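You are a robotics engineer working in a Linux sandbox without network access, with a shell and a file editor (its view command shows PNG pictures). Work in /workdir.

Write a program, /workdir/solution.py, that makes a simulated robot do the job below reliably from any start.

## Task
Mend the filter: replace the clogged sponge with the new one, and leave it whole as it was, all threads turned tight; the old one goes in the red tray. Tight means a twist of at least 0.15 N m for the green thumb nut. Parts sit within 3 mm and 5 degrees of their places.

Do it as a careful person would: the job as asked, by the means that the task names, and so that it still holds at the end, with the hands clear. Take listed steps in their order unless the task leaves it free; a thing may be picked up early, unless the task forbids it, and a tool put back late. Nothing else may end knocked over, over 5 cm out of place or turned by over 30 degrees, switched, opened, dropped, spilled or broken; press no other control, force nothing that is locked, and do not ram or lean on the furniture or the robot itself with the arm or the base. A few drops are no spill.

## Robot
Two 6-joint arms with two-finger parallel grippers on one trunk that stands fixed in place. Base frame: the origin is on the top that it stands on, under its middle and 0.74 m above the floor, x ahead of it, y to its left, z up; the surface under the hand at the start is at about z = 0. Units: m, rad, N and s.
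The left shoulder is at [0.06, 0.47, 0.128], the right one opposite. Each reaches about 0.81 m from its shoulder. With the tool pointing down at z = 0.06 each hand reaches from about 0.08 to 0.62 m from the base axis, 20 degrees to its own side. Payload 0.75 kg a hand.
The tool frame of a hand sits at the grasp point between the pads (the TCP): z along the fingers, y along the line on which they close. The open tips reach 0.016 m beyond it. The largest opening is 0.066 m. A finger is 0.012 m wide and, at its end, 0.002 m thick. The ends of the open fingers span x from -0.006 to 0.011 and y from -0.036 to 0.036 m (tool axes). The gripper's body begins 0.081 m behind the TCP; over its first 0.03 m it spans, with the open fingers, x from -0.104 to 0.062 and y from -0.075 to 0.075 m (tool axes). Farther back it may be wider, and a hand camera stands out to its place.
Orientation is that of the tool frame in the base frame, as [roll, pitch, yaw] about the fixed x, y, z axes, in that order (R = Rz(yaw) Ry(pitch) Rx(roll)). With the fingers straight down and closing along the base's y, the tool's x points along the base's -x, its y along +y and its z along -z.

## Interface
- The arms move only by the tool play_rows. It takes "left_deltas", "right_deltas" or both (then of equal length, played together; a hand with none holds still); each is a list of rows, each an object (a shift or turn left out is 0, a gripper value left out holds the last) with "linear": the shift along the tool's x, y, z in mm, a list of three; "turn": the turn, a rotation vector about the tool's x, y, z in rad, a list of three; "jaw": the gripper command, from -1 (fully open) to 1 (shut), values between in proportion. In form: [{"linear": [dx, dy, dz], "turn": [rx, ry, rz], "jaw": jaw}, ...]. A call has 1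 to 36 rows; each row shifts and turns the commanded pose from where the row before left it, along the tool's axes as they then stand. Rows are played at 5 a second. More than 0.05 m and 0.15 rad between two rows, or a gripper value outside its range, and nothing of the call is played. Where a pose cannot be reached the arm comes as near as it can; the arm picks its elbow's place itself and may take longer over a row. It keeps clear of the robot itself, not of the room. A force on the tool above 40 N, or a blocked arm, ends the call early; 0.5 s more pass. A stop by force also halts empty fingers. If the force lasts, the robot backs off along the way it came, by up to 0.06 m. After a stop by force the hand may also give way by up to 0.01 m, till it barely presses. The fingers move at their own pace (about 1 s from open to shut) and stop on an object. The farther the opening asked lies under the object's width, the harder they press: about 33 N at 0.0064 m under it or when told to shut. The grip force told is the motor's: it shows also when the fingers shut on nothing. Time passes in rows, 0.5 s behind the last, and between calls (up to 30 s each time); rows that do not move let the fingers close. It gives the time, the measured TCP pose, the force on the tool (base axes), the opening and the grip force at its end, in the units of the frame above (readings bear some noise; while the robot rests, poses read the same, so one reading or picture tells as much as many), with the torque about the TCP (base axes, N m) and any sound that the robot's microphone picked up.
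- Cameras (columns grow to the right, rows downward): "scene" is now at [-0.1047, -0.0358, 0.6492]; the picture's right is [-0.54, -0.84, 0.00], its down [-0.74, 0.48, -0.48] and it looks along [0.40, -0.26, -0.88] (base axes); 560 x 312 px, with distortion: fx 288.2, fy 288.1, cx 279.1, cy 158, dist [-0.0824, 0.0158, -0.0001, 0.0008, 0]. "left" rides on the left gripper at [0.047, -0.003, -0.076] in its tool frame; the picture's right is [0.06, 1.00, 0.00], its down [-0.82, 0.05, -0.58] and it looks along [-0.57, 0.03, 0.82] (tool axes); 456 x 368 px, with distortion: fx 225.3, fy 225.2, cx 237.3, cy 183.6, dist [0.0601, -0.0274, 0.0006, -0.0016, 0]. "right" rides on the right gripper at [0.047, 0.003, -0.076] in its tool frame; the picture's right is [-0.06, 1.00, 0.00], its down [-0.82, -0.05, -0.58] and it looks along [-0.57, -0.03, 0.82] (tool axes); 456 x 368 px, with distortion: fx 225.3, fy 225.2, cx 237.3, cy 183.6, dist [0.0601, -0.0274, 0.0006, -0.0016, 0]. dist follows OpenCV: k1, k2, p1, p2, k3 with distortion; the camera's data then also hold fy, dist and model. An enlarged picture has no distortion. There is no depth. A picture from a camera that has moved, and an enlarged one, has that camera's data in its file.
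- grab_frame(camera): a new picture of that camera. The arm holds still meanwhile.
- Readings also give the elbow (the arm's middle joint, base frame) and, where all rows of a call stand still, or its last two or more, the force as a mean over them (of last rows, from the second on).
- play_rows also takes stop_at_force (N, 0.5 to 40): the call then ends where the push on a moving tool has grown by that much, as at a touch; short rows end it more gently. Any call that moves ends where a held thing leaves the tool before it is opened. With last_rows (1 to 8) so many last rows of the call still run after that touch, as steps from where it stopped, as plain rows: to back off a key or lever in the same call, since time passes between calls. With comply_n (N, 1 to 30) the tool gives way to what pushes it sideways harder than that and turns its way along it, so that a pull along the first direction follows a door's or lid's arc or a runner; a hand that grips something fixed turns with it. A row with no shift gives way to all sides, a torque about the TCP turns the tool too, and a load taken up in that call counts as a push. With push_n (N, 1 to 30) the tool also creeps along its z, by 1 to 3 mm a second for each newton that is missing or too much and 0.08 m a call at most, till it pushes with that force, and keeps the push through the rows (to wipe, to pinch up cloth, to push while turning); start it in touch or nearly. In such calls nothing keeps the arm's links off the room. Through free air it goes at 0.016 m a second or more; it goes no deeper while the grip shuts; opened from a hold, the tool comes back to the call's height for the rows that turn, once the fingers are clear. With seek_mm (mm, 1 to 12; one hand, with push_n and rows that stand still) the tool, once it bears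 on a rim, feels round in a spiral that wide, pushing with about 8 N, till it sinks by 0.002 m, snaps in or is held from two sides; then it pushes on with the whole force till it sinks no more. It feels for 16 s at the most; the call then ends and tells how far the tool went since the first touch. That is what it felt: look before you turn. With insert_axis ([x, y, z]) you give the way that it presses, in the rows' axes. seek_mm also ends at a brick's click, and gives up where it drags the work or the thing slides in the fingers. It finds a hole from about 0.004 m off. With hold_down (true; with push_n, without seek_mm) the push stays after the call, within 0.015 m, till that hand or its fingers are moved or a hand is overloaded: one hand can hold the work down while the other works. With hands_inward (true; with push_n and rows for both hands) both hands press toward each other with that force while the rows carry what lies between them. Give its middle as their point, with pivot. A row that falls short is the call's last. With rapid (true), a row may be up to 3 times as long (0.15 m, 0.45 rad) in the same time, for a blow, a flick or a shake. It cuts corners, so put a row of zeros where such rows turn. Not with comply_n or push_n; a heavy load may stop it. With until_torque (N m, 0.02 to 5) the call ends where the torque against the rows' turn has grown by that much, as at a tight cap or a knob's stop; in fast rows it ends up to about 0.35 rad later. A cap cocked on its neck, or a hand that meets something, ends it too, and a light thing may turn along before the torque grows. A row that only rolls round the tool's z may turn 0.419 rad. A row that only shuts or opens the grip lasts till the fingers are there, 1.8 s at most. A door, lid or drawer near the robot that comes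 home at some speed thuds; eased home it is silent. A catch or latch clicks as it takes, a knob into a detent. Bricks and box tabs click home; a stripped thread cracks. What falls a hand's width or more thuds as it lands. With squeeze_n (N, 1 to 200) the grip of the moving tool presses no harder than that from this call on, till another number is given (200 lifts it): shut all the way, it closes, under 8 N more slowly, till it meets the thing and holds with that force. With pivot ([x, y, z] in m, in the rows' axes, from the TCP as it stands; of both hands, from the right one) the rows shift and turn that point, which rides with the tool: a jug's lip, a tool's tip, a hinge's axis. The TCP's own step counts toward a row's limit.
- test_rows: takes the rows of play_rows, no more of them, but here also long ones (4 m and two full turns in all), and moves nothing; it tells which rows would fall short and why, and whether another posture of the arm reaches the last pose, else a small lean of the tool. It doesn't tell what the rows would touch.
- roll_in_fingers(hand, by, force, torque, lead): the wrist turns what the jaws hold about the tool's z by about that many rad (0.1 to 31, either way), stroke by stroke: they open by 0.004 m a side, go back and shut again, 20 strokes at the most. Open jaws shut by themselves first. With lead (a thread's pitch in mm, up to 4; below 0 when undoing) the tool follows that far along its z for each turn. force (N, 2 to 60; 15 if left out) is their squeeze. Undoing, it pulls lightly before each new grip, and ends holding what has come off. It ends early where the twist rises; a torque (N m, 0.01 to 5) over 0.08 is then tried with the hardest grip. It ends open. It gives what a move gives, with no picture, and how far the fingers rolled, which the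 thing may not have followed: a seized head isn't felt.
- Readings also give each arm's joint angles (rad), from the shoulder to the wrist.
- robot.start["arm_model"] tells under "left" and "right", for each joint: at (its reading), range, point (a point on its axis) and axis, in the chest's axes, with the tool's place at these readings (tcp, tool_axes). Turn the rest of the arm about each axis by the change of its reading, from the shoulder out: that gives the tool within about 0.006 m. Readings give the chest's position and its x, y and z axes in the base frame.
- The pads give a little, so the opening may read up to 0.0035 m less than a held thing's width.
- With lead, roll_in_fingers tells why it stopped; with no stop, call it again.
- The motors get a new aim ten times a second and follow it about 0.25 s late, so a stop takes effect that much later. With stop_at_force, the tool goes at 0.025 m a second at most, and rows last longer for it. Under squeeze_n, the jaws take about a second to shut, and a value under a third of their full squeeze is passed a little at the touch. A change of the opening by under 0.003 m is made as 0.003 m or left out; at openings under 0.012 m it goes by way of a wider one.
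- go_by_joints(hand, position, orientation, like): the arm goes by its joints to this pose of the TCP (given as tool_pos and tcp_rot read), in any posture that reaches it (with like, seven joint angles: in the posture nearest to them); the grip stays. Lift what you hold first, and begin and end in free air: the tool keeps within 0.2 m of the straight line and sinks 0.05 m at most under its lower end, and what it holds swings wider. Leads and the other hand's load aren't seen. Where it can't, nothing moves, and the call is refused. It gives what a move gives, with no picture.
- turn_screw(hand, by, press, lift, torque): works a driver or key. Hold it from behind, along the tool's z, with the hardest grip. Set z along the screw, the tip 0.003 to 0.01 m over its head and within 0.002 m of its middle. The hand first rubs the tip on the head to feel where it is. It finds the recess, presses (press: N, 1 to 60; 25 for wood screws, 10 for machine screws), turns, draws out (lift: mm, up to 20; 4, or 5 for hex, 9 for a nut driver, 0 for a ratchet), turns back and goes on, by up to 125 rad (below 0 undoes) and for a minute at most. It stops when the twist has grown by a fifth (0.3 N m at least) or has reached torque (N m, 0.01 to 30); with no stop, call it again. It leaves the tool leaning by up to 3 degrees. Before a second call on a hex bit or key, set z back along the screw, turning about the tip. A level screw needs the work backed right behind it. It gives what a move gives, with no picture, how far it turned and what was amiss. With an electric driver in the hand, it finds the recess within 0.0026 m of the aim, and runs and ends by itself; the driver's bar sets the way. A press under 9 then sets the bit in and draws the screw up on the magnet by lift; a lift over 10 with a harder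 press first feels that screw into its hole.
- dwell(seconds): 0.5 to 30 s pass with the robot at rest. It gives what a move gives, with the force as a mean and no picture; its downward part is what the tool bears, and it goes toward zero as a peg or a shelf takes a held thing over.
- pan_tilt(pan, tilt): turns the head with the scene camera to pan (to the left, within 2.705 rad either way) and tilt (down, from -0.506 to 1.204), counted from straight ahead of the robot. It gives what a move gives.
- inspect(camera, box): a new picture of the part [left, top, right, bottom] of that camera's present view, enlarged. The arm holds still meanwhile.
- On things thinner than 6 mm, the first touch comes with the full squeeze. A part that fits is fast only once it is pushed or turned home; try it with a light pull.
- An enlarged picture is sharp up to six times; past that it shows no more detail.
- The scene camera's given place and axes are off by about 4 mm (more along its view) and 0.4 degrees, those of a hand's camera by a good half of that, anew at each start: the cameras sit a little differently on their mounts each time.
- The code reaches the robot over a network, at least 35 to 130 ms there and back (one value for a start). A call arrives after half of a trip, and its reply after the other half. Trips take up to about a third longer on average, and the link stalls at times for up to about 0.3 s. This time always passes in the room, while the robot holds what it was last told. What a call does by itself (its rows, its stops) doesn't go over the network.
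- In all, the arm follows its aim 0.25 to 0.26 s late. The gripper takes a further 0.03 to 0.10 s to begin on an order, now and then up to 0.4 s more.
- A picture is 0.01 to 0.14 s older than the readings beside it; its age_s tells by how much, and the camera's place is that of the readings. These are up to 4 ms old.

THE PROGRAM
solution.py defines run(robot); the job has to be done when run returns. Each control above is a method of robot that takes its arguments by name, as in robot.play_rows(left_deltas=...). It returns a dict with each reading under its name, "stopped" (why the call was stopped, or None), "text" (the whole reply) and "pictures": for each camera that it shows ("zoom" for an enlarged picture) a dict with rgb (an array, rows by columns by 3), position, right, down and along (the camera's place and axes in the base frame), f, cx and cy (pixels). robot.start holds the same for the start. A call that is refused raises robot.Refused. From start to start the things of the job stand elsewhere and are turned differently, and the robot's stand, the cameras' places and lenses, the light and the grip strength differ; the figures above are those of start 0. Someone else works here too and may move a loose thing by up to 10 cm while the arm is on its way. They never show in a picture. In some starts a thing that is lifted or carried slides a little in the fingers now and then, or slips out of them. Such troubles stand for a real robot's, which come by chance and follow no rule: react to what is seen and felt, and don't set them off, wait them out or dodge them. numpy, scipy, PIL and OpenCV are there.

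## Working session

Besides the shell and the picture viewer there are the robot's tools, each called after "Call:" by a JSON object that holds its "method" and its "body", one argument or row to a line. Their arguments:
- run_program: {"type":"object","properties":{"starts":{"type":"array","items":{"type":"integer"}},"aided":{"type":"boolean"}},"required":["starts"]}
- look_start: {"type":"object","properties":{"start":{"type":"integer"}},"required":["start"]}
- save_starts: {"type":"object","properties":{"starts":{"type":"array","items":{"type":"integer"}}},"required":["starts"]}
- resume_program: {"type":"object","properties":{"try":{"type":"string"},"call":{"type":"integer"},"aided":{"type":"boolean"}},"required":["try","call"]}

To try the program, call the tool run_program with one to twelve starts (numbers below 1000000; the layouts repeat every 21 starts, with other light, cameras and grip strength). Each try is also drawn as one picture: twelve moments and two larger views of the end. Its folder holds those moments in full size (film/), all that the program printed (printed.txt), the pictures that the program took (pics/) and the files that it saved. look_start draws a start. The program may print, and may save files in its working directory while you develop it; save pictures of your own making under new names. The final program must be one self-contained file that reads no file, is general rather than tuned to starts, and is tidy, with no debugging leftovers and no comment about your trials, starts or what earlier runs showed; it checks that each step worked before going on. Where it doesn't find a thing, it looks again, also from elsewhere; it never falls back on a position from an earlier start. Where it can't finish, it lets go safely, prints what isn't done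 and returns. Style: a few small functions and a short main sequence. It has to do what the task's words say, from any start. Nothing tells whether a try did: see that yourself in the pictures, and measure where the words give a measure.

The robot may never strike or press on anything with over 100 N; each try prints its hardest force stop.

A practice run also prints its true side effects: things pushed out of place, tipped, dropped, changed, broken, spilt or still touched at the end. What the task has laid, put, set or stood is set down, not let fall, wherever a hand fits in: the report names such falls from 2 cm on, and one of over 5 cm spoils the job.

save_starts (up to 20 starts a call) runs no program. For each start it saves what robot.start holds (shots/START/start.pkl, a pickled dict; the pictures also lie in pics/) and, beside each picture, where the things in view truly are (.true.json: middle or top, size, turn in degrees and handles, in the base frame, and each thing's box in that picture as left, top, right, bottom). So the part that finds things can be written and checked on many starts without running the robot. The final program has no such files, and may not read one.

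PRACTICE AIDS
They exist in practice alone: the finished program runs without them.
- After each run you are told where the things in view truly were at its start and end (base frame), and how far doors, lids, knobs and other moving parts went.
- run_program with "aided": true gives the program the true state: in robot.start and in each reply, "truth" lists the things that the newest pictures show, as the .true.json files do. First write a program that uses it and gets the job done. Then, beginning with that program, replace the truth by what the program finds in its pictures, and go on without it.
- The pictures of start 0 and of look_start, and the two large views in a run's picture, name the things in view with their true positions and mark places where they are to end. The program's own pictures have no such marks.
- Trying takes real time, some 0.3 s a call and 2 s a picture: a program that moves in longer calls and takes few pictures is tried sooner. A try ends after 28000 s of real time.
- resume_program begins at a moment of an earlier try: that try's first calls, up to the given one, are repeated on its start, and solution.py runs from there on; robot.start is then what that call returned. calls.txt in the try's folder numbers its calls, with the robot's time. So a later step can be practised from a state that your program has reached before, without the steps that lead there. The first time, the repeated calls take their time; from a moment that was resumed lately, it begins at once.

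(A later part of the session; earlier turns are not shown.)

```bash
cd /workdir; cat > solution.py <<'EOF'
import numpy as np
from PIL import Image
def run(robot):
    r=robot.inspect(camera='scene', box=[920-560,40,1120-560,170])
    print(r['text'])
    print({k:v for k,v in r['pictures']['zoom'].items() if k!='rgb'}, r['pictures']['zoom']['rgb'].shape)
    r=robot.inspect(camera='scene', box=[360,95,460,160])
    r=robot.inspect(camera='scene', box=[440,100,540,170])
    r=robot.inspect(camera='scene', box=[270,120,360,205])
    print({k:v for k,v in r['pictures']['zoom'].items() if k!='rgb'}, r['pictures']['zoom']['rgb'].shape)
    r=robot.inspect(camera='scene', box=[305,205,365,255])
    print({k:v for k,v in r['pictures']['zoom'].items() if k!='rgb'}, r['pictures']['zoom']['rgb'].shape)
    r=robot.inspect(camera='scene', box=[450,50,560,120])
    r=robot.inspect(camera='right', box=[0,0,456,368])
    print({k:v for k,v in r['pictures']['zoom'].items() if k!='rgb'}, r['pictures']['zoom']['rgb'].shape)
    print(r.keys())
EOF
```

```text
(no output)
```

Call:
{"method": "run_program", "body": {
  "starts": [1],
  "aided": true
}}

```text
start 1: the program ran to its end; ended at 0 s after 7 calls; force stops 0; side effects: none; picture: runs/004_start1/film.png
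truly, at the start (base frame, m): filter stand middle [0.251, -0.09, 0.086], turned -162.0 degrees; green gravel basket middle [0.251, -0.09, 0.033], turned -162.0 degrees; new sponge middle [0.116, -0.13, 0.018], turned -115.0 degrees; white ring basket middle [0.251, -0.09, 0.094], turned -162.0 degrees; orange carbon basket middle [0.251, -0.09, 0.12], turned -162.0 degrees; filter cover middle [0.251, -0.09, 0.138], turned -162.0 degrees; green thumb nut middle [0.251, -0.09, 0.15], turned -162.0 degrees; outlet pipe middle [0.251, -0.09, 0.186], turned -162.0 degrees; clogged sponge middle [0.251, -0.09, 0.063], turned -162.0 degrees; tower scrap top [0.137, 0.149, 0.004], turned -110.0 degrees; leaflet middle [0.422, -0.455, 0.133], turned -101.0 degrees
truly, at the end (base frame, m): filter stand middle [0.251, -0.09, 0.086], turned -162.0 degrees; green gravel basket middle [0.251, -0.09, 0.033], turned -162.0 degrees; new sponge middle [0.116, -0.13, 0.018], turned -115.0 degrees; white ring basket middle [0.251, -0.09, 0.094], turned -162.0 degrees; orange carbon basket middle [0.251, -0.09, 0.12], turned -162.0 degrees; filter cover middle [0.251, -0.09, 0.138], turned -162.0 degrees; green thumb nut middle [0.251, -0.09, 0.15], turned -162.0 degrees; outlet pipe middle [0.251, -0.09, 0.186], turned -162.0 degrees; clogged sponge middle [0.251, -0.09, 0.063], turned -162.0 degrees; tower scrap top [0.137, 0.149, 0.004], turned -110.0 degrees; leaflet middle [0.422, -0.455, 0.133], turned -101.0 degrees
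2.21 times; it has an f, cx and cy of its own
{'position': array([-9.070e-02, -5.000e-04,  6.526e-01]), 'right': array([-0.0082, -1.    ,  0.    ]), 'down': array([-0.8499,  0.007 , -0.5269]), 'along': array([ 0.5269, -0.0043, -0.8499]), 'f': 635.9, 'cx': -131.3, 'cy': 283.1, 'age_s': 0.033} (312, 560, 3)
{'position': array([-9.070e-02, -5.000e-04,  6.526e-01]), 'right': array([-0.0081, -1.    ,  0.    ]), 'down': array([-0.8499,  0.0069, -0.5269]), 'along': array([ 0.5269, -0.0043, -0.8499]), 'f': 1047.5, 'cx': 148.2, 'cy': 139.3, 'age_s': 0.04} (312, 560, 3)
{'position': array([-9.070e-02, -5.000e-04,  6.526e-01]), 'right': array([-0.0081, -1.    ,  0.    ]), 'down': array([-0.8499,  0.0069, -0.5269]), 'along': array([ 0.5269, -0.0043, -0.8499]), 'f': 1744.1, 'cx': -63.2, 'cy': -285.5, 'age_s': 0.023} (312, 560, 3)
{'position': array([ 0.2858, -0.2525,  0.3632]), 'right': array([ 0.0582,  0.9983, -0.0081]), 'down': array([ 0.8212, -0.0433,  0.5689]), 'along': array([ 0.5676, -0.0397, -0.8223]), 'f': 231.0, 'cx': 236.3, 'cy': 186.2, 'age_s': 0.024} (373, 456, 3)
dict_keys(['stopped', 'text', '1.03 times; it has an f, cx and cy of its own', 'truth', 'pictures'])
```

```bash
cd /workdir; ls -R runs/004_start1; cat runs/004_start1/calls.txt; cd runs/004_start1/pics; python3 -c "
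from PIL import Image
import glob, numpy as np
fs=sorted(glob.glob('*zoom*.png'))
print(fs)
ims=[np.array(Image.open(f).convert('RGB')) for f in fs[:6]]
Image.fromarray(np.vstack([np.hstack(ims[:3]),np.hstack(ims[3:6])])).save('/workdir/pics/z.png')
"
```

```text
runs/004_start1:
calls.txt
film
film.png
pics
printed.txt
solution.py

runs/004_start1/film:
00_0s.png
01_0s.png
02_0s.png
03_0s.png
04_0s.png
05_0s.png
06_0s.png
07_0s.png
08_0s.png
09_0s.png
10_0s.png
11_0s.png

runs/004_start1/pics:
000_left.json
000_left.png
000_right.json
000_right.png
000_scene.json
000_scene.png
001_zoom.json
001_zoom.png
002_zoom.json
002_zoom.png
003_zoom.json
003_zoom.png
004_zoom.json
004_zoom.png
005_zoom.json
005_zoom.png
006_zoom.json
006_zoom.png
007_zoom.json
007_zoom.png
1 0.0 s inspect
2 0.1 s inspect
3 0.1 s inspect
4 0.2 s inspect
5 0.2 s inspect
6 0.3 s inspect
7 0.3 s inspect
['001_zoom.png', '002_zoom.png', '003_zoom.png', '004_zoom.png', '005_zoom.png', '006_zoom.png', '007_zoom.png']
```

View /workdir/pics/z.png

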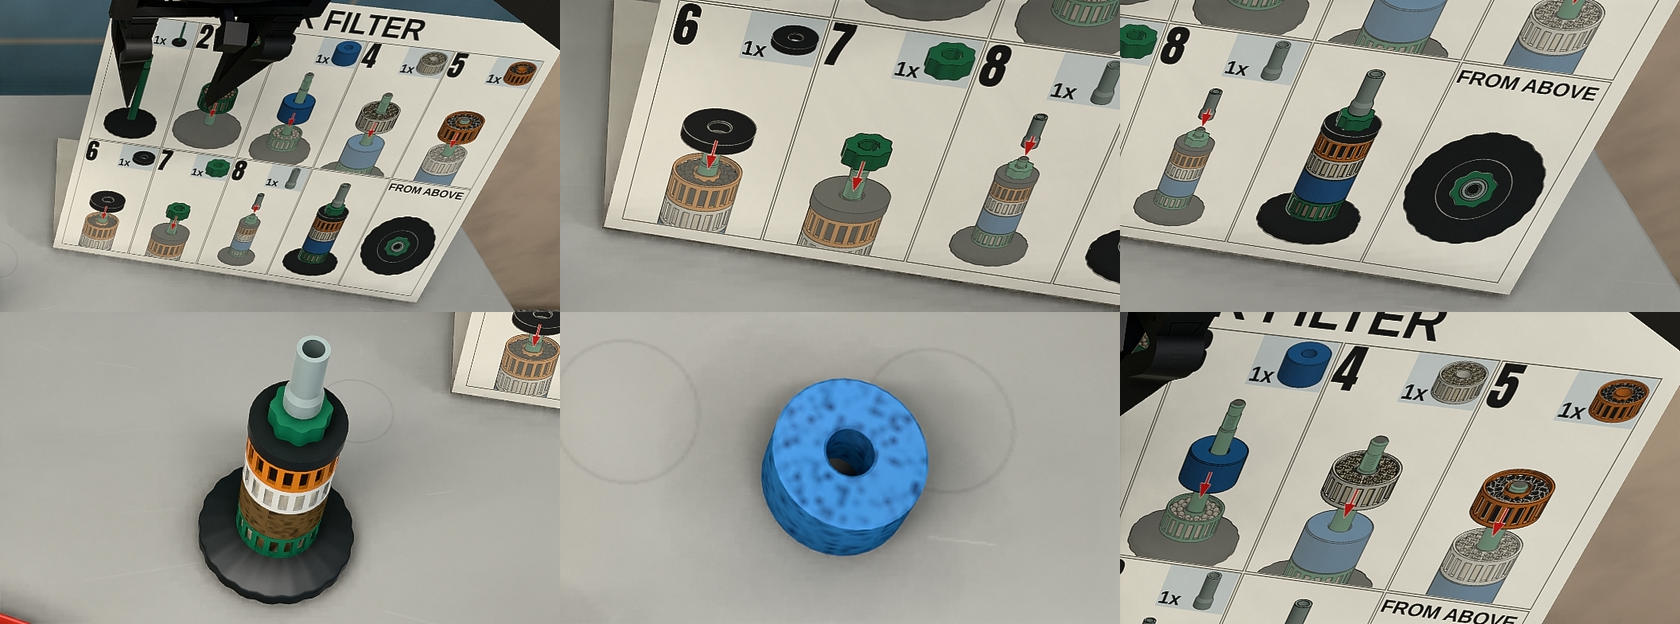

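```bash
mkdir -p /workdir/dev; cd /workdir; cat > dev/lib0.py <<'EOF'
import numpy as np, pickle, time
from scipy.spatial.transform import Rotation as Rot
np.set_printoptions(precision=4, suppress=True, linewidth=200)

def rot(rpy): return Rot.from_euler('xyz', rpy).as_matrix()
def tool_rot(yaw, tilt=0.0):
    """yaw: heading of the tool's -x; tilt>0: fingers point along that heading."""
    return Rot.from_euler('z', yaw).as_matrix() @ Rot.from_euler('y', -tilt).as_matrix() @ np.diag([-1., 1, -1])
LOG = []
class Arm:
    def __init__(s, robot, side):
        s.robot, s.side = robot, side
        s.take(robot.start)
        s.cp, s.cR = s.p.copy(), s.R.copy()
    def take(s, r):
        s.r = r
        s.p = np.array(r[s.side+'_tool_pos']); s.R = rot(r[s.side+'_tcp_rot'])
        s.f = np.array(r[s.side+'_ft_force']); s.t = np.array(r[s.side+'_torque'])
        s.w = r[s.side+'_gripper_width']; s.q = np.array(r[s.side+'_joint angles'])
        return r
    def rows(s, p, R, step=0.03, turn=0.12, n=None):
        rv = Rot.from_matrix(s.cR.T @ R).as_rotvec()
        n = n or int(max(1, np.ceil(np.linalg.norm(p-s.cp)/step), np.ceil(np.linalg.norm(rv)/turn)))
        out = []; cur = s.cR
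        for i in range(n):
            out.append({'linear': (cur.T @ (p-s.cp)/n*1000).tolist(), 'turn': (rv/n).tolist()})
            cur = cur @ Rot.from_rotvec(rv/n).as_matrix()
        return out
    def play(s, rows, **kw):
        return s.take(s.robot.play_rows(**{s.side+'_deltas': rows}, **kw))
    def go(s, p, R=None, step=0.03, turn=0.12, hold=0, **kw):
        p = np.array(p, float); R = s.cR if R is None else R
        rows = s.rows(p, R, step, turn) + [{}]*hold
        for i in range(0, len(rows), 36):
            r = s.play(rows[i:i+36], **kw)
        s.cp, s.cR = p, R
        return r
    def jaw(s, j, **kw):
        return s.play([{'jaw': j}], **kw)
    def show(s, tag=''):
        e = Rot.from_matrix(s.R @ s.cR.T).as_rotvec()
        print(f"{tag} t={s.r['clock']:.1f} p={s.p} e={np.round((s.p-s.cp)*1000,1)} r={np.round(np.degrees(e),1)} f={s.f} tq={s.t} w={s.w} stop={s.r['stopped']}")
def snap(robot, cam, box=None, arm=None, tag=''):
    r = robot.grab_frame(camera=cam) if box is None else robot.inspect(camera=cam, box=box)
    pic = r['pictures']['zoom' if box is not None else cam]
    LOG.append(dict(tag=tag, cam=cam, pic=pic, truth=r.get('truth'), p=None if arm is None else arm.p, R=None if arm is None else arm.R, q=None if arm is None else arm.q))
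    return pic
def save(name='log.pkl'): pickle.dump(LOG, open(name, 'wb'))
def thing(r, name):
    return next(t for t in r['truth'] if t['name'] == name)
EOF
cat dev/lib0.py > solution.py; cat >> solution.py <<'EOF'
def run(robot):
    a = Arm(robot, 'right')
    c = np.array(thing(robot.start, 'filter stand')['centre']); c[2]=0
    a.show('start')
    r = a.play([{}]); a.show('zero'); print(r['text']); print(r['pictures'].keys())
    a.play([{}]); a.show('zero')
    a.play([{}]); a.show('zero')
    yaw = np.arctan2(c[1]+0.47, c[0]-0.06)
    a.go(c+[0,0,0.27], tool_rot(yaw)); a.show('above'); print(a.q)
    a.play([{}]); a.show('zero')
    a.play([{}]); a.show('zero')
    snap(robot,'right',arm=a); snap(robot,'scene',arm=a)
    for d in [(2,0,0),(2,0,0),(2,0,0),(2,0,0),(-2,0,0),(-2,0,0),(-2,0,0),(-2,0,0),(0,2,0),(0,2,0),(0,2,0),(0,-2,0),(0,-2,0),(0,-2,0),(0,0,2),(0,0,2),(0,0,2),(0,0,-2),(0,0,-2),(0,0,-2)]:
        a.go(a.cp+np.array(d)/1000); a.show(str(d))
    snap(robot,'right',arm=a)
    u=np.array([np.cos(yaw),np.sin(yaw),0])
    a.go(c+[0,0,0.26], tool_rot(yaw,np.radians(45))); a.show('tilt45'); print(a.q)
    snap(robot,'right',arm=a); snap(robot,'scene',arm=a)
    a.go(c-0.08*u+[0,0,0.22], tool_rot(yaw,np.radians(45))); a.show('tilt45'); print(a.q)
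    snap(robot,'right',arm=a); snap(robot,'scene',arm=a)
    snap(robot,'scene',[260,30,460,200],arm=a)
    save()
EOF
```

```text
(no output)
```

Call:
{"method": "run_program", "body": {
  "starts": [1],
  "aided": true
}}

```text
start 1: the program ran to its end; ended at 25 s after 36 calls; force stops 0; side effects: none; picture: runs/005_start1/film.png
truly, at the start (base frame, m): filter stand middle [0.251, -0.09, 0.086], turned -162.0 degrees; green gravel basket middle [0.251, -0.09, 0.033], turned -162.0 degrees; new sponge middle [0.116, -0.13, 0.018], turned -115.0 degrees; white ring basket middle [0.251, -0.09, 0.094], turned -162.0 degrees; orange carbon basket middle [0.251, -0.09, 0.12], turned -162.0 degrees; filter cover middle [0.251, -0.09, 0.138], turned -162.0 degrees; green thumb nut middle [0.251, -0.09, 0.15], turned -162.0 degrees; outlet pipe middle [0.251, -0.09, 0.186], turned -162.0 degrees; clogged sponge middle [0.251, -0.09, 0.063], turned -162.0 degrees; tower scrap top [0.137, 0.149, 0.004], turned -110.0 degrees; leaflet middle [0.422, -0.455, 0.133], turned -101.0 degrees
truly, at the end (base frame, m): filter stand middle [0.251, -0.09, 0.086], turned -162.0 degrees; green gravel basket middle [0.251, -0.09, 0.033], turned -162.0 degrees; new sponge middle [0.116, -0.13, 0.018], turned -115.0 degrees; white ring basket middle [0.251, -0.09, 0.094], turned -162.0 degrees; orange carbon basket middle [0.251, -0.09, 0.12], turned -162.0 degrees; filter cover middle [0.251, -0.09, 0.138], turned -162.0 degrees; green thumb nut middle [0.251, -0.09, 0.15], turned -162.0 degrees; outlet pipe middle [0.251, -0.09, 0.186], turned -162.0 degrees; clogged sponge middle [0.251, -0.09, 0.063], turned -162.0 degrees; tower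 scrap top [0.137, 0.149, 0.004], turned -110.0 degrees; leaflet middle [0.422, -0.455, 0.133], turned -101.0 degrees; red tray middle [0.137, 0.149, 0.015], turned -110.0 degrees
(-2, 0, 0) t=11.0 p=[ 0.2551 -0.0894  0.2703] e=[0.1 0.6 0.3] r=[-0.2 -0.3 -0.1] f=[0.4 0.7 1.5] tq=[0.04 0.03 0.02] w=0.066 stop=None
(-2, 0, 0) t=11.7 p=[ 0.2535 -0.0886  0.2698] e=[ 0.5  1.4 -0.2] r=[-0.3 -0.3 -0.1] f=[1.9 3.8 3.2] tq=[-0.06  0.06  0.05] w=0.066 stop=None
(-2, 0, 0) t=12.5 p=[ 0.252  -0.0887  0.2673] e=[ 1.   1.3 -2.7] r=[-0.6 -0.1 -0.1] f=[3.6 5.2 3.1] tq=[-0.14  0.07  0.02] w=0.066 stop=None
(0, 2, 0) t=13.2 p=[ 0.2505 -0.0879  0.2672] e=[-0.5  0.1 -2.8] r=[-0.5 -0.2 -0.2] f=[-2.8 -6.6 -5.2] tq=[ 0.14 -0.03 -0.01] w=0.066 stop=None
(0, 2, 0) t=14.0 p=[ 0.2507 -0.0869  0.2706] e=[-0.3 -0.9  0.6] r=[-0.2 -0.3 -0.2] f=[-3.7 -8.1 -6.1] tq=[ 0.19 -0.06  0.01] w=0.066 stop=None
(0, 2, 0) t=14.7 p=[ 0.2509 -0.0847  0.2698] e=[-0.1 -0.7 -0.2] r=[-0.2 -0.3 -0.2] f=[-3.6 -8.2 -5.3] tq=[ 0.18 -0.04  0.03] w=0.066 stop=None
(0, -2, 0) t=15.5 p=[ 0.2509 -0.0846  0.2698] e=[-0.1  1.4 -0.2] r=[-0.2 -0.3 -0.2] f=[-2.2 -4.6 -2.2] tq=[ 0.11 -0.05  0.03] w=0.066 stop=None
(0, -2, 0) t=16.2 p=[ 0.2509 -0.0846  0.2698] e=[-0.1  3.4 -0.2] r=[-0.2 -0.3 -0.2] f=[1.9 3.8 4.1] tq=[-0.05  0.07  0.01] w=0.066 stop=None
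(0, -2, 0) t=17.1 p=[ 0.2502 -0.0862  0.2646] e=[-0.8  3.8 -5.4] r=[-0.9 -0.  -0.2] f=[3.  5.7 5.3] tq=[-0.12  0.08  0.  ] w=0.066 stop=None
(0, 0, 2) t=17.8 p=[ 0.2502 -0.0862  0.2647] e=[-0.8  3.8 -7.3] r=[-0.9 -0.  -0.2] f=[-0.6 -0.2 -1.4] tq=[ 0.13 -0.01  0.  ] w=0.066 stop=None
(0, 0, 2) t=18.6 p=[ 0.2498 -0.0877  0.2654] e=[-1.2  2.3 -8.6] r=[-1.3  0.2 -0.2] f=[-1.9 -3.4 -4. ] tq=[ 0.17 -0.08 -0.03] w=0.066 stop=None
(0, 0, 2) t=19.3 p=[ 0.2497 -0.0877  0.2681] e=[-1.3  2.3 -7.9] r=[-1.2  0.1 -0.2] f=[-1.9 -3.4 -5.3] tq=[ 0.18 -0.09  0.01] w=0.066 stop=None
(0, 0, -2) t=20.1 p=[ 0.2498 -0.0877  0.2682] e=[-1.2  2.3 -5.8] r=[-1.1  0.1 -0.2] f=[0.8 2.7 0.9] tq=[-0.1   0.09 -0.05] w=0.066 stop=None
(0, 0, -2) t=20.8 p=[ 0.2504 -0.087   0.2672] e=[-0.6  3.  -4.8] r=[-0.9  0.  -0.2] f=[3.  7.1 3.5] tq=[-0.13  0.09  0.  ] w=0.066 stop=None
(0, 0, -2) t=21.6 p=[ 0.2506 -0.0866  0.2649] e=[-0.4  3.4 -5.1] r=[-0.9  0.  -0.2] f=[3.2 7.7 4.5] tq=[-0.12  0.07  0.  ] w=0.066 stop=None
tilt45 t=23.6 p=[ 0.2507 -0.0875  0.254 ] e=[-0.3  2.5 -6. ] r=[-1.4  0.3  0. ] f=[1.8 6.  3. ] tq=[-0.1   0.03  0.03] w=0.066 stop=None
[ 1.112 -0.223  0.     1.911 -0.014  0.693  0.01 ]
tilt45 t=24.8 p=[ 0.2151 -0.1595  0.2177] e=[ 0.   2.  -2.3] r=[-0.7 -0.   0.1] f=[1.1 5.  3. ] tq=[-0.15  0.01 -0.04] w=0.066 stop=None
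[ 1.112 -0.482  0.     2.257 -0.014  0.592  0.009]
```

```bash
cd /workdir; head -c 2600 runs/005_start1/printed.txt; ls runs/005_start1 runs/005_start1/pics | tr '\n' ' '; cat > dev/mont.py <<'EOF'
import sys, glob, numpy as np
from PIL import Image, ImageDraw
def montage(ims, cols, out, labels=None, scale=1):
    ims=[Image.fromarray(i) if isinstance(i,np.ndarray) else i for i in ims]
    if scale!=1: ims=[i.resize((int(i.width*scale),int(i.height*scale)),Image.LANCZOS) for i in ims]
    W=max(i.width for i in ims); H=max(i.height for i in ims)
    rows=(len(ims)+cols-1)//cols
    M=Image.new('RGB',(W*cols,H*rows)); d=ImageDraw.Draw(M)
    for k,i in enumerate(ims):
        M.paste(i,(k%cols*W,k//cols*H))
        if labels: d.text((k%cols*W+3,k//cols*H+3),str(labels[k]),fill=(255,255,0),stroke_width=1,stroke_fill=(0,0,0))
    M.save(out)
if __name__=='__main__':
    import pickle
    run=sys.argv[1]; cols=int(sys.argv[2]) if len(sys.argv)>2 else 3
    L=pickle.load(open(glob.glob(f'/workdir/runs/{run}*/log.pkl')[0],'rb'))
    idx=eval(sys.argv[3]) if len(sys.argv)>3 else range(len(L))
    sc=float(sys.argv[4]) if len(sys.argv)>4 else 1
    montage([L[i]['pic']['rgb'] for i in idx],cols,'/workdir/pics/m.png',[f"{i} {L[i]['tag']}" for i in idx],sc)
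EOF
python3 dev/mont.py 005 3
```

```text
start t=0.0 p=[ 0.3324 -0.2545  0.2869] e=[0. 0. 0.] r=[0. 0. 0.] f=[0.2 0.2 0.9] tq=[-0.03  0.02  0.02] w=0.066 stop=None
zero t=0.8 p=[ 0.3325 -0.2545  0.2868] e=[ 0.1  0.  -0.1] r=[-0.1 -0.1  0. ] f=[ 0.4 -0.9  0.3] tq=[0.01 0.07 0.02] w=0.066 stop=None
clock: 0.8
left_tool_pos: [0.3968, 0.4701, 0.2826]
left_tcp_rot: [3.138, -0.01, 3.138]
left_ft_force: [1.8, 0.5, 1.6]
left_mean force: [1.13, 0.04, 0.95]
left_torque: [0.01, 0.08, 0.01]
left_gripper_width: 0.066
left_grip_force: 0.1
left_joint angles: [0.002, -0.054, 0.0, 1.452, -0.003, 1.754, -0.003]
left_elbow: [0.1029, 0.4701, 0.4309]
right_tool_pos: [0.3325, -0.2545, 0.2868]
right_tcp_rot: [-3.133, -0.007, -3.142]
right_ft_force: [0.4, -0.9, 0.3]
right_mean force: [0.87, 0.53, 0.69]
right_torque: [0.01, 0.07, 0.02]
right_gripper_width: 0.066
right_grip_force: 0.0
right_joint angles: [0.67, -0.014, 0.0, 1.393, -0.002, 1.775, 0.668]
right_elbow: [0.1029, -0.436, 0.4292]
right joints allow a turn about the tool's z of: [2.269, -3.665]
chest position: [-0.0, 0.0001, 0.128]
chest axes: [[1.0, 0.0, 0.0], [0.0, 1.0, 0.0], [0.0, 0.0, 1.0]]
head pan, tilt: [-0.009, 1.016]
dict_keys([])
zero t=1.5 p=[ 0.3324 -0.2545  0.2868] e=[ 0.   0.  -0.1] r=[-0.1 -0.1  0. ] f=[-0.6 -0.2  0. ] tq=[0.03 0.05 0.01] w=0.066 stop=None
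zero t=2.3 p=[ 0.3324 -0.2544  0.2869] e=[0.  0.1 0. ] r=[-0.1 -0.1  0. ] f=[-0.4 -0.6 -0.1] tq=[-0.01  0.05  0.03] w=0.066 stop=None
above t=4.8 p=[ 0.2508 -0.092   0.2701] e=[-0.2 -2.   0.1] r=[-0.2 -0.3 -0.5] f=[-3.7 -7.  -5.8] tq=[ 0.14 -0.04  0.  ] w=0.066 stop=None
[ 1.107  0.246  0.     1.107 -0.007  1.791  0.009]
zero t=5.6 p=[ 0.2508 -0.0915  0.2701] e=[-0.2 -1.5  0.1] r=[-0.2 -0.3 -0.4] f=[-4.3 -7.1 -5.3] tq=[ 0.16 -0.04  0.01] w=0.066 stop=None
zero t=6.3 p=[ 0.2507 -0.0914  0.2701] e=[-0.3 -1.4  0.1] r=[-0.2 -0.3 -0.4] f=[-3.5 -7.5 -4.4] tq=[ 0.13 -0.03 -0.04] w=0.066 stop=None
(2, 0, 0) t=7.2 p=[ 0.2513 -0.0905  0.2704] e=[-1.7 -0.5  0.4] r=[-0.2 -0.3 -0.2] f=[-3.7 -7.  -5.5] tq=[ 0.13 -0.04  0.  ] w=0.066 stop=None
(2, 0, 0) t=7.9 p=[ 0.2523 -0.0904  0.2708] e=[-2.7 -0.4  0.8] r=[-0.1 -0.4 -0.1] f=[-4.9 -7.1 -5.4] tq=[ 0.19 -0.02  0.01] w=0.066 stop=None
(2, 0, 0) t=8.7 p=[ 0.2547 -0.0904  0.2708] e=[-2.3 -0.4  0.8] r=[-0.1 -0.4 -0.1] f=[-4.1 -7.2 -4.5] tq=[ 0.17 -0.04  0.03] w=0.066 stop=None
(2, 0, 0) t=9.5 p=[ 0.2572 -0.0903  0.2703] e=[-1.8 -0.3  0.3] r=[-0.1 -0.4 -0.2] f=[-4.8 -6.9 -5.3] tq=[ 0.15 -0.07 -0.01] w=0.066 stop=None
(-2, 0, 0) t=10.2 p=[ 0.2571 -0.0903  0.2703] e=[ 0.1 -0.3  0.3] r=[-0.2 -0.3 -0.2] f=[-1.4 -2.9 -2.6] tq=[ 0.13 -0.02  0.01] w=0.066 stop=None
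(-2, 0runs/005_start1: calls.txt film film.png log.pkl pics printed.txt solution.py  runs/005_start1/pics: 000_left.json 000_left.png 000_right.json 000_right.png 000_scene.json 000_scene.png 008_right.json 008_right.png 009_scene.json 009_scene.png 032_right.json 032_right.png 035_right.json 035_right.png 036_scene.json 036_scene.png 038_right.json 038_right.png 039_scene.json 039_scene.png 040_zoom.json 040_zoom.png 
```

View /workdir/pics/m.png

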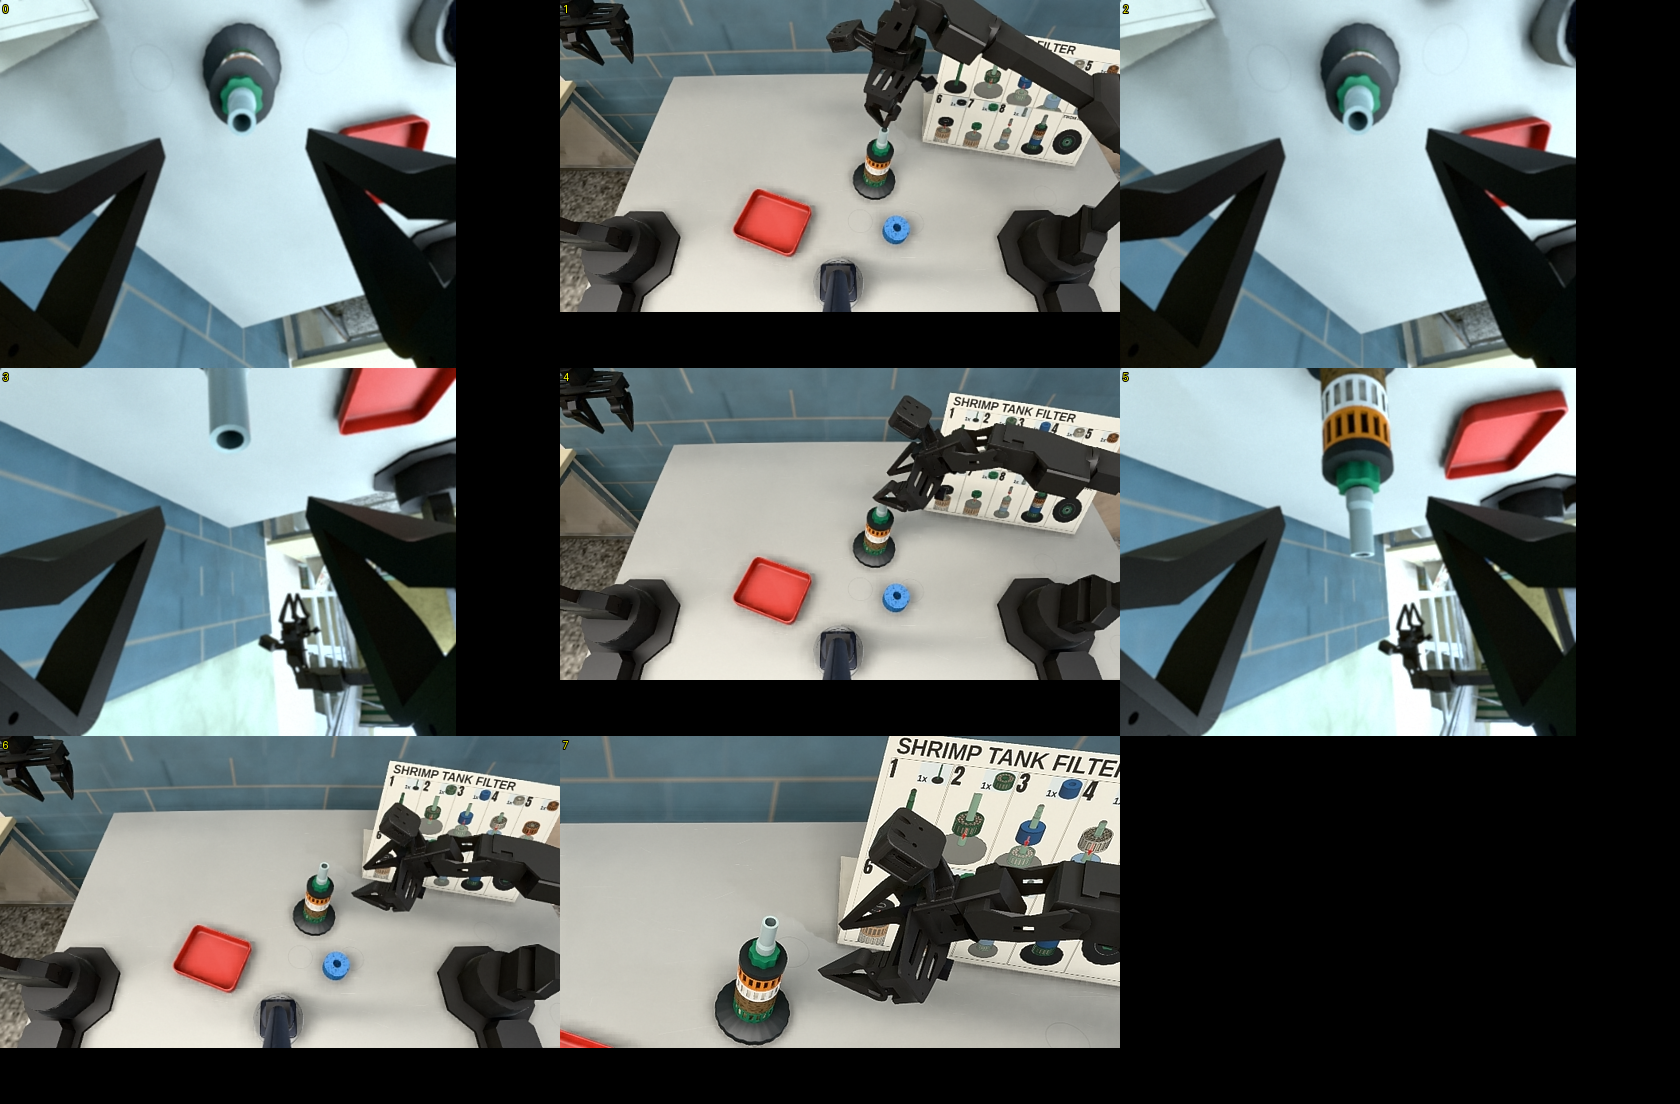

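```bash
cd /workdir; cat >> dev/lib0.py <<'EOF'
J6 = [0,1,3,4,5,6]
class Kin:
    def __init__(s, start, side):
        m = start['arm_model'][side]
        s.at = np.array(m['at'])[J6]; s.ax = np.array(m['axis'])[J6]; s.ax /= np.linalg.norm(s.ax,axis=1)[:,None]
        s.pt = np.array(m['point'])[J6] + np.array([0,0,0.128]); s.lim = np.array(m['range'])[J6]
        s.tcp = np.array(m['tcp']) + np.array([0,0,0.128]); s.R0 = Rot.from_matrix(np.array(m['tool_axes']).T).as_matrix()
    def fk(s, q, jac=False):
        R = np.eye(3); t = np.zeros(3); A=[]; P=[]
        for i in range(6):
            A.append(R@s.ax[i]); P.append(R@s.pt[i]+t)
            Ri = Rot.from_rotvec(s.ax[i]*(q[i]-s.at[i])).as_matrix()
            t = t + R@(s.pt[i]-Ri@s.pt[i]); R = R@Ri
        p = R@s.tcp+t
        if jac: return p, R@s.R0, np.array([np.r_[np.cross(a,p-o),a] for a,o in zip(A,P)]).T
        return p, R@s.R0
    def ik(s, p, R, q):
        q = np.array(q, float)
        for _ in range(40):
            pp, RR, J = s.fk(q, True)
            e = np.r_[p-pp, Rot.from_matrix(R@RR.T).as_rotvec()]
            if np.abs(e).max()<1e-7: break
            d = np.linalg.solve(J.T@J+1e-6*np.eye(6), J.T@e); q += d*min(1, 0.3/np.abs(d).max())
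        return q
EOF
cat dev/lib0.py > solution.py; cat >> solution.py <<'EOF'
def run(robot):
    a = Arm(robot, 'right'); K = Kin(robot.start, 'right')
    c = np.array(thing(robot.start, 'filter stand')['centre']); c[2]=0
    yaw = np.arctan2(c[1]+0.47, c[0]-0.06)
    u=np.array([np.cos(yaw),np.sin(yaw),0])
    a.go(c-0.04*u+[0,0,0.27], tool_rot(yaw), hold=3)
    qc = K.ik(a.cp, a.cR, a.q[J6]); q0=qc.copy()
    D=[]
    def log(tag):
        qm = K.ik(a.p,a.R,a.q[J6])
        D.append((qc.copy(), qm, a.q[J6], a.f, a.t, a.r['clock']))
        print(tag, np.round((qc-q0)*1000).astype(int)[0], np.round((qm-qc)*1000,1), np.round((a.q[J6]-qm)*1000,1))
    log('s')
    for k,d in enumerate([4]*8+[0]*3+[-4]*16+[0]*3+[4]*12+[-40,40,-40,40]):
        qc += d/1000
        a.go(*K.fk(qc)); log(k)
        if k%3==0: snap(robot,'right',arm=a)
    for k in range(3):
        a.take(robot.dwell(seconds=5)); log('dwell')
    save(); pickle.dump(D,open('D.pkl','wb'))
EOF
```

```text
(no output)
```

Call:
{"method": "run_program", "body": {
  "starts": [1],
  "aided": true
}}

```text
start 1: the program ran to its end; ended at 56 s after 66 calls; force stops 0; side effects: none; picture: runs/006_start1/film.png
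truly, at the start (base frame, m): filter stand middle [0.251, -0.09, 0.086], turned -162.0 degrees; green gravel basket middle [0.251, -0.09, 0.033], turned -162.0 degrees; new sponge middle [0.116, -0.13, 0.018], turned -115.0 degrees; white ring basket middle [0.251, -0.09, 0.094], turned -162.0 degrees; orange carbon basket middle [0.251, -0.09, 0.12], turned -162.0 degrees; filter cover middle [0.251, -0.09, 0.138], turned -162.0 degrees; green thumb nut middle [0.251, -0.09, 0.15], turned -162.0 degrees; outlet pipe middle [0.251, -0.09, 0.186], turned -162.0 degrees; clogged sponge middle [0.251, -0.09, 0.063], turned -162.0 degrees; tower scrap top [0.137, 0.149, 0.004], turned -110.0 degrees; leaflet middle [0.422, -0.455, 0.133], turned -101.0 degrees
truly, at the end (base frame, m): filter stand middle [0.251, -0.09, 0.086], turned -162.0 degrees; green gravel basket middle [0.251, -0.09, 0.033], turned -162.0 degrees; new sponge middle [0.116, -0.13, 0.018], turned -115.0 degrees; white ring basket middle [0.251, -0.09, 0.094], turned -162.0 degrees; orange carbon basket middle [0.251, -0.09, 0.12], turned -162.0 degrees; filter cover middle [0.251, -0.09, 0.138], turned -162.0 degrees; green thumb nut middle [0.251, -0.09, 0.15], turned -162.0 degrees; outlet pipe middle [0.251, -0.09, 0.186], turned -162.0 degrees; clogged sponge middle [0.251, -0.09, 0.063], turned -162.0 degrees; tower scrap top [0.137, 0.149, 0.004], turned -110.0 degrees; red tray middle [0.137, 0.149, 0.015], turned -110.0 degrees; leaflet middle [0.422, -0.455, 0.133], turned -101.0 degrees
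  9.4  5.4 -7.   3.1  4.5] [ 0.3 -0.4 -0.4  0.   0.6  1.1]
15 12 [ 6.3 13.3  4.2 -3.4  7.4  3.3] [ 0.5 -0.3 -0.3 -1.6  0.3 -0.6]
16 8 [ 7.  17.7  1.5 -3.8  5.7  3.2] [ 0.8 -0.7  1.4 -1.2 -1.1 -0.5]
17 4 [ 7.8 20.2  3.5 -3.1  4.3  3.4] [-0.   0.8 -1.6 -0.9  0.4  0.2]
18 0 [ 7.6 23.5  3.9 -3.5  5.6  2.5] [ 1.2  1.5 -2.   0.6  2.   0.2]
19 -4 [ 9.6 19.5  6.4 -6.7 -2.9  4.3] [ 1.2  0.5 -0.5  0.7  0.5  0.3]
20 -8 [ 8.6 24.1  8.  -4.8  0.9  5.1] [ 1.2 -2.1  2.  -1.2 -1.3  1.6]
21 -12 [10.4 19.7 11.9 -7.8 -2.7  5.8] [-0.5 -0.7  1.   0.8 -0.7 -0.2]
22 -16 [ 7.  23.4  7.9 -4.7  0.4  2.4] [-0.2 -0.4  2.  -2.3  0.2  0.3]
23 -20 [ 9.6 19.   9.7 -7.5 -2.1  4.1] [-0.8 -1.   0.2 -0.5 -0.2  0.6]
24 -24 [ 7.  21.8 12.1 -5.2 -0.5  1.4] [-1.2  0.2 -1.1 -0.8  0.1  0.3]
25 -28 [ 7.6 19.7 12.4 -5.9 -2.8  4.6] [ 1.2  0.3  2.5  0.9 -0.5  1.1]
26 -32 [ 7.3 22.5  9.5 -1.4  0.2  4.3] [-0.5  1.5  0.5 -1.5  0.5  0.4]
27 -32 [ 6.6 22.   8.2 -1.4 -0.   4.6] [ 0.2  0.   1.8 -1.6  0.6  0. ]
28 -32 [ 6.6 21.5  7.9 -1.4 -0.2  4.6] [ 0.2  0.5  0.1 -1.6 -1.2  0. ]
29 -32 [ 6.8 21.5  6.8 -1.4  0.9  4.8] [ 0.  -1.5  1.2 -1.6 -2.2 -0.1]
30 -28 [ 5.  16.6  4.4 -7.6 -3.8  2.8] [-0.2 -0.6 -0.5  0.6 -1.6 -0.1]
31 -24 [ 3.8 11.9  3.5 -9.8 -7.   1.8] [ 1.   0.1  0.5  0.8 -0.3 -1.1]
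32 -20 [ 0.8  8.1 -0.6 -7.9 -2.1 -2.6] [-0.  -0.1  0.5 -0.1 -0.3  0.3]
33 -16 [ 1.   4.2 -0.6 -9.4 -0.9  0.7] [ 0.8 -0.2 -0.4 -0.6 -0.5 -0. ]
34 -12 [  3.    0.5   0.3 -12.7  -4.9   2.9] [-0.2 -0.5 -0.3 -1.3 -0.4  0.8]
35 -8 [ 1.2 -4.4  1.5 -7.7 -8.2  2.4] [-0.4  0.4  0.4 -0.3  0.9  1.3]
36 -4 [ 4.9 -8.4  0.8 -9.9 -8.3  6.2] [-1.   0.4  0.2 -0.1 -0.  -1.5]
37 0 [ 0.4 -5.9 -2.4 -6.7 -1.7  0.8] [ 1.4 -1.1  3.4 -0.3 -1.7 -0.1]
38 4 [  2.8 -10.1   1.2 -11.7  -8.1   4. ] [ 0.  -0.9  0.7  0.8  0.7 -0.3]
39 8 [  4.1  -9.3  -2.2 -11.5  -5.4   5.9] [-0.3 -0.7  0.1  0.6 -0.9 -1.2]
40 12 [  5.7 -10.1   0.5 -13.3  -9.4   6.9] [-0.9  0.1  0.4  1.3  1.   0.8]
41 16 [  6.1 -12.5   4.3 -11.8  -9.    3.3] [-0.3  1.5 -2.4 -1.2  1.6  0.4]
42 -24 [ 5.5 17.7 15.  -7.4  0.7  4.6] [-0.7 -0.7  0.9  1.4 -1.1 -0.9]
43 16 [ -2.6 -13.8   1.   -9.   -7.3  -4.9] [-1.6 -0.2  0.9  0.  -0.1 -0.4]
44 -24 [ 8.1 16.8 19.6 -7.5 -1.9  7.2] [-0.3  0.2 -0.7  0.5 -0.5  0.5]
45 16 [ -0.4 -12.3   0.4  -8.9  -9.2   1.3] [ 0.2  0.3 -0.5 -0.1  0.8 -0.6]
dwell 16 [ 1.6 -6.   0.5 -7.5 -2.7  3.5] [ 1.3 -1.   1.4 -1.4 -0.7  0.2]
dwell 16 [ 2.8 -6.2  3.2 -8.5 -3.1  4.5] [ 0.1 -0.8  0.8 -0.5 -0.2 -0.8]
dwell 16 [ 2.8 -4.3  3.1 -7.4 -3.   4.7] [ 0.  -0.7  0.8 -1.6 -0.4 -1.1]
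```

```bash
cd /workdir; head -16 runs/006_start1/printed.txt; python3 -c "
import matplotlib; print(matplotlib.__version__)"; python3 -c "import cv2; print(cv2.__version__)"; pip list 2>/dev/null | head -40
```

```text
s 0 [ 1.5 -8.6 13.8 -5.7 -5.2  6.1] [ 0.3  0.6 -0.9  0.7 -0.1 -0.4]
0 4 [ 3.2 -6.7  8.7 -7.6 -8.9  1.1] [-0.4 -0.3  0.3  0.6 -0.4  0.6]
1 8 [  4.3  -7.3   3.3 -11.5  -7.9   4.2] [-0.5 -0.7  1.7  0.5  0.6 -1.5]
2 12 [  1.8  -6.3  -0.  -10.   -6.7   2.6] [-0.  -0.7  1.   1.1  0.4  0.1]
3 16 [ 2.1 -9.3  0.2 -8.7 -9.   4.8] [-1.3  0.3 -0.2  1.7  0.7 -1.1]
4 20 [  4.3  -6.5  -5.  -10.3  -4.7   2.5] [-0.5 -1.5  0.9  0.3 -0.6  1.2]
5 24 [  4.4  -5.4  -5.3 -11.7  -3.5   3.1] [-0.6 -0.6  1.3 -0.2 -0.9 -0.4]
6 28 [  4.5  -5.9  -9.5 -13.1  -1.    3.7] [ 0.4 -1.1  1.4  1.2 -0.4  0. ]
7 32 [  4.6  -8.2  -4.4 -13.5  -4.    3.5] [-0.8  1.2 -0.7  0.5  1.6  0.2]
8 32 [  4.7  -7.4  -4.7 -13.4  -2.5   3.6] [-0.9  0.4 -0.3  0.4  0.1  0.1]
9 32 [  4.9  -7.6  -3.8 -13.4  -3.2   3.9] [-1.1  0.6 -1.3  0.4  0.8 -0.2]
10 32 [  4.7  -6.1  -4.9 -13.3  -1.5   3.6] [-0.8 -0.9 -0.1  0.4 -0.9  0.1]
11 28 [ 6.7 -2.2 -0.6 -7.5  0.2  6. ] [ 0.1 -0.8  0.5 -1.5  0.5 -0.3]
12 24 [ 7.   2.2  2.7 -4.1  1.6  4.1] [-0.1 -1.2  1.3 -0.9 -1.  -1.4]
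13 20 [ 6.2  5.7  6.8 -4.6  2.2  2.4] [-0.4 -0.7  0.1  0.7  0.4  1.2]
14 16 [ 9.5  9.4  5.4 -7.   3.1  4.5] [ 0.3 -0.4 -0.4  0.   0.6  1.1]
4.12.0Traceback (most recent call last):
  File "<string>", line 2, in <module>
    import matplotlib; print(matplotlib.__version__)
    ^^^^^^^^^^^^^^^^^
ModuleNotFoundError: No module named 'matplotlib'
```

```bash
cd /workdir; cat >> dev/lib0.py <<'EOF'
def project(pic, P):
    d = np.atleast_2d(P) - pic['position']
    z = d@pic['along']; x = d@pic['right']/z; y = d@pic['down']/z
    if 'dist' in pic:
        k1,k2,p1,p2,k3 = pic['dist']; r2 = x*x+y*y; g = 1+k1*r2+k2*r2*r2+k3*r2**3
        x, y = x*g+2*p1*x*y+p2*(r2+2*x*x), y*g+p1*(r2+2*y*y)+2*p2*x*y
    return np.c_[pic['cx']+pic['f']*x, pic['cy']+pic.get('fy',pic['f'])*y]
def circle(c, r, z, n=60):
    t = np.linspace(0,2*np.pi,n); return np.c_[c[0]+r*np.cos(t), c[1]+r*np.sin(t), np.full(n,z)]
EOF
cat > dev/t1.py <<'EOF'
import sys; sys.path.insert(0,'/workdir/dev')
from lib0 import *; from mont import *; import cv2
L=pickle.load(open('/workdir/runs/005_start1/log.pkl','rb'))
out=[]
for i,crop in [(0,(160,0,320,160)),(5,(160,0,320,220)),(7,(130,160,290,312))]:
    pic=L[i]['pic']; S=4
    im=cv2.resize(pic['rgb'],None,fx=S,fy=S,interpolation=cv2.INTER_CUBIC)
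    for r,z in [(.054,0.003),(.028,.081),(.028,.107),(.029,.143),(.009,.211)]:
        uv=(project(pic,circle([.251,-.09],r,z))+.5)*S
        cv2.polylines(im,[uv.astype(np.int32)],False,(255,0,255),1)
    out.append(im[crop[1]*S:crop[3]*S,crop[0]*S:crop[2]*S])
montage(out,3,'/workdir/pics/m.png',scale=0.8)
EOF
python3 dev/t1.py
```

```text
(no output)
```

View /workdir/pics/m.png

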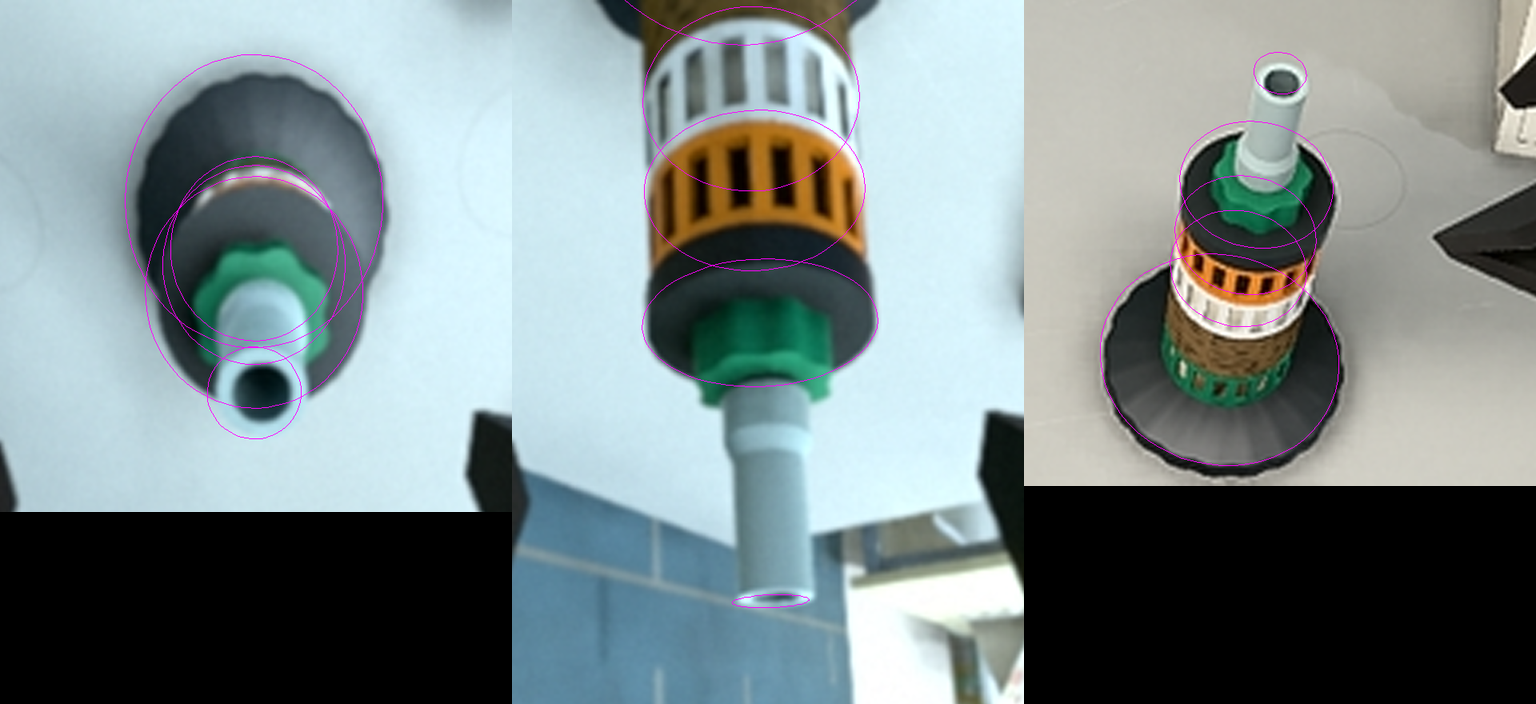

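```bash
cd /workdir; cat >> dev/lib0.py <<'EOF'
def settle(a, p, R=None, tol=0.001, n=5, **kw):
    p=np.array(p,float)
    a.go(p + a.cp - a.p if R is None else p, R, hold=1, **kw)
    for i in range(n):
        e = p-a.p
        if np.linalg.norm(e)<tol: break
        a.go(a.cp+0.9*e, hold=1)
def box_around(pic, P, m=4):
    uv=project(pic,P); H,W=pic['rgb'].shape[:2]
    return [float(max(0,uv[:,0].min()-m)),float(max(0,uv[:,1].min()-m)),float(min(W,uv[:,0].max()+m)),float(min(H,uv[:,1].max()+m))]
def zoom_at(robot, cam, c, r, z0, z1, arm=None, tag=''):
    pic=robot.grab_frame(camera=cam)['pictures'][cam]
    return snap(robot,cam,box_around(pic,np.r_[circle(c,r,z0),circle(c,r,z1)]),arm,tag)
EOF
cat dev/lib0.py > solution.py; cat >> solution.py <<'EOF'
def run(robot):
    a = Arm(robot, 'right'); b=Arm(robot,'left')
    c = np.array(thing(robot.start, 'filter stand')['centre']); c[2]=0
    yaw = np.arctan2(c[1]+0.47, c[0]-0.06)
    yl = np.arctan2(c[1]-0.47, c[0]-0.06); ul=np.array([np.cos(yl),np.sin(yl),0])
    b.go(c-0.14*ul+[0,0,0.25], tool_rot(yl,np.radians(50))); b.go(c-0.12*ul+[0,0,0.17]); b.show('left')
    snap(robot,'left',arm=b,tag='side')
    zoom_at(robot,'left',c,.03,.13,.215,b,'side')
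    a.go(c+[0,0,0.26], tool_rot(yaw)); settle(a,c+[0,0,0.235]); a.show('above')
    snap(robot,'right',arm=a)
    settle(a,c+[0,0,0.200]); a.show('at')
    snap(robot,'right',arm=a); zoom_at(robot,'left',c,.04,.13,.24,b,'at')
    a.jaw(1, squeeze_n=25); a.show('grip'); print(a.r['right_grip_force'])
    snap(robot,'right',arm=a); zoom_at(robot,'left',c,.04,.13,.24,b,'grip')
    for i in range(10):
        a.go(a.cp+[0,0,0.004],hold=2); a.show('pull'); print(a.r['right_mean force'], [l for l in a.r['text'].split('\n') if 'sound' in l or 'heard' in l], [ (t['name'],t['centre']) for t in robot.grab_frame(camera='left')['truth'] if t['name'] in ('outlet pipe','filter stand')])
    snap(robot,'right',arm=a); zoom_at(robot,'left',c,.03,.13,.21,b,'up');  zoom_at(robot,'left',c,.02,.145,.18,b,'up')
    save()
EOF
```

```text
(no output)
```

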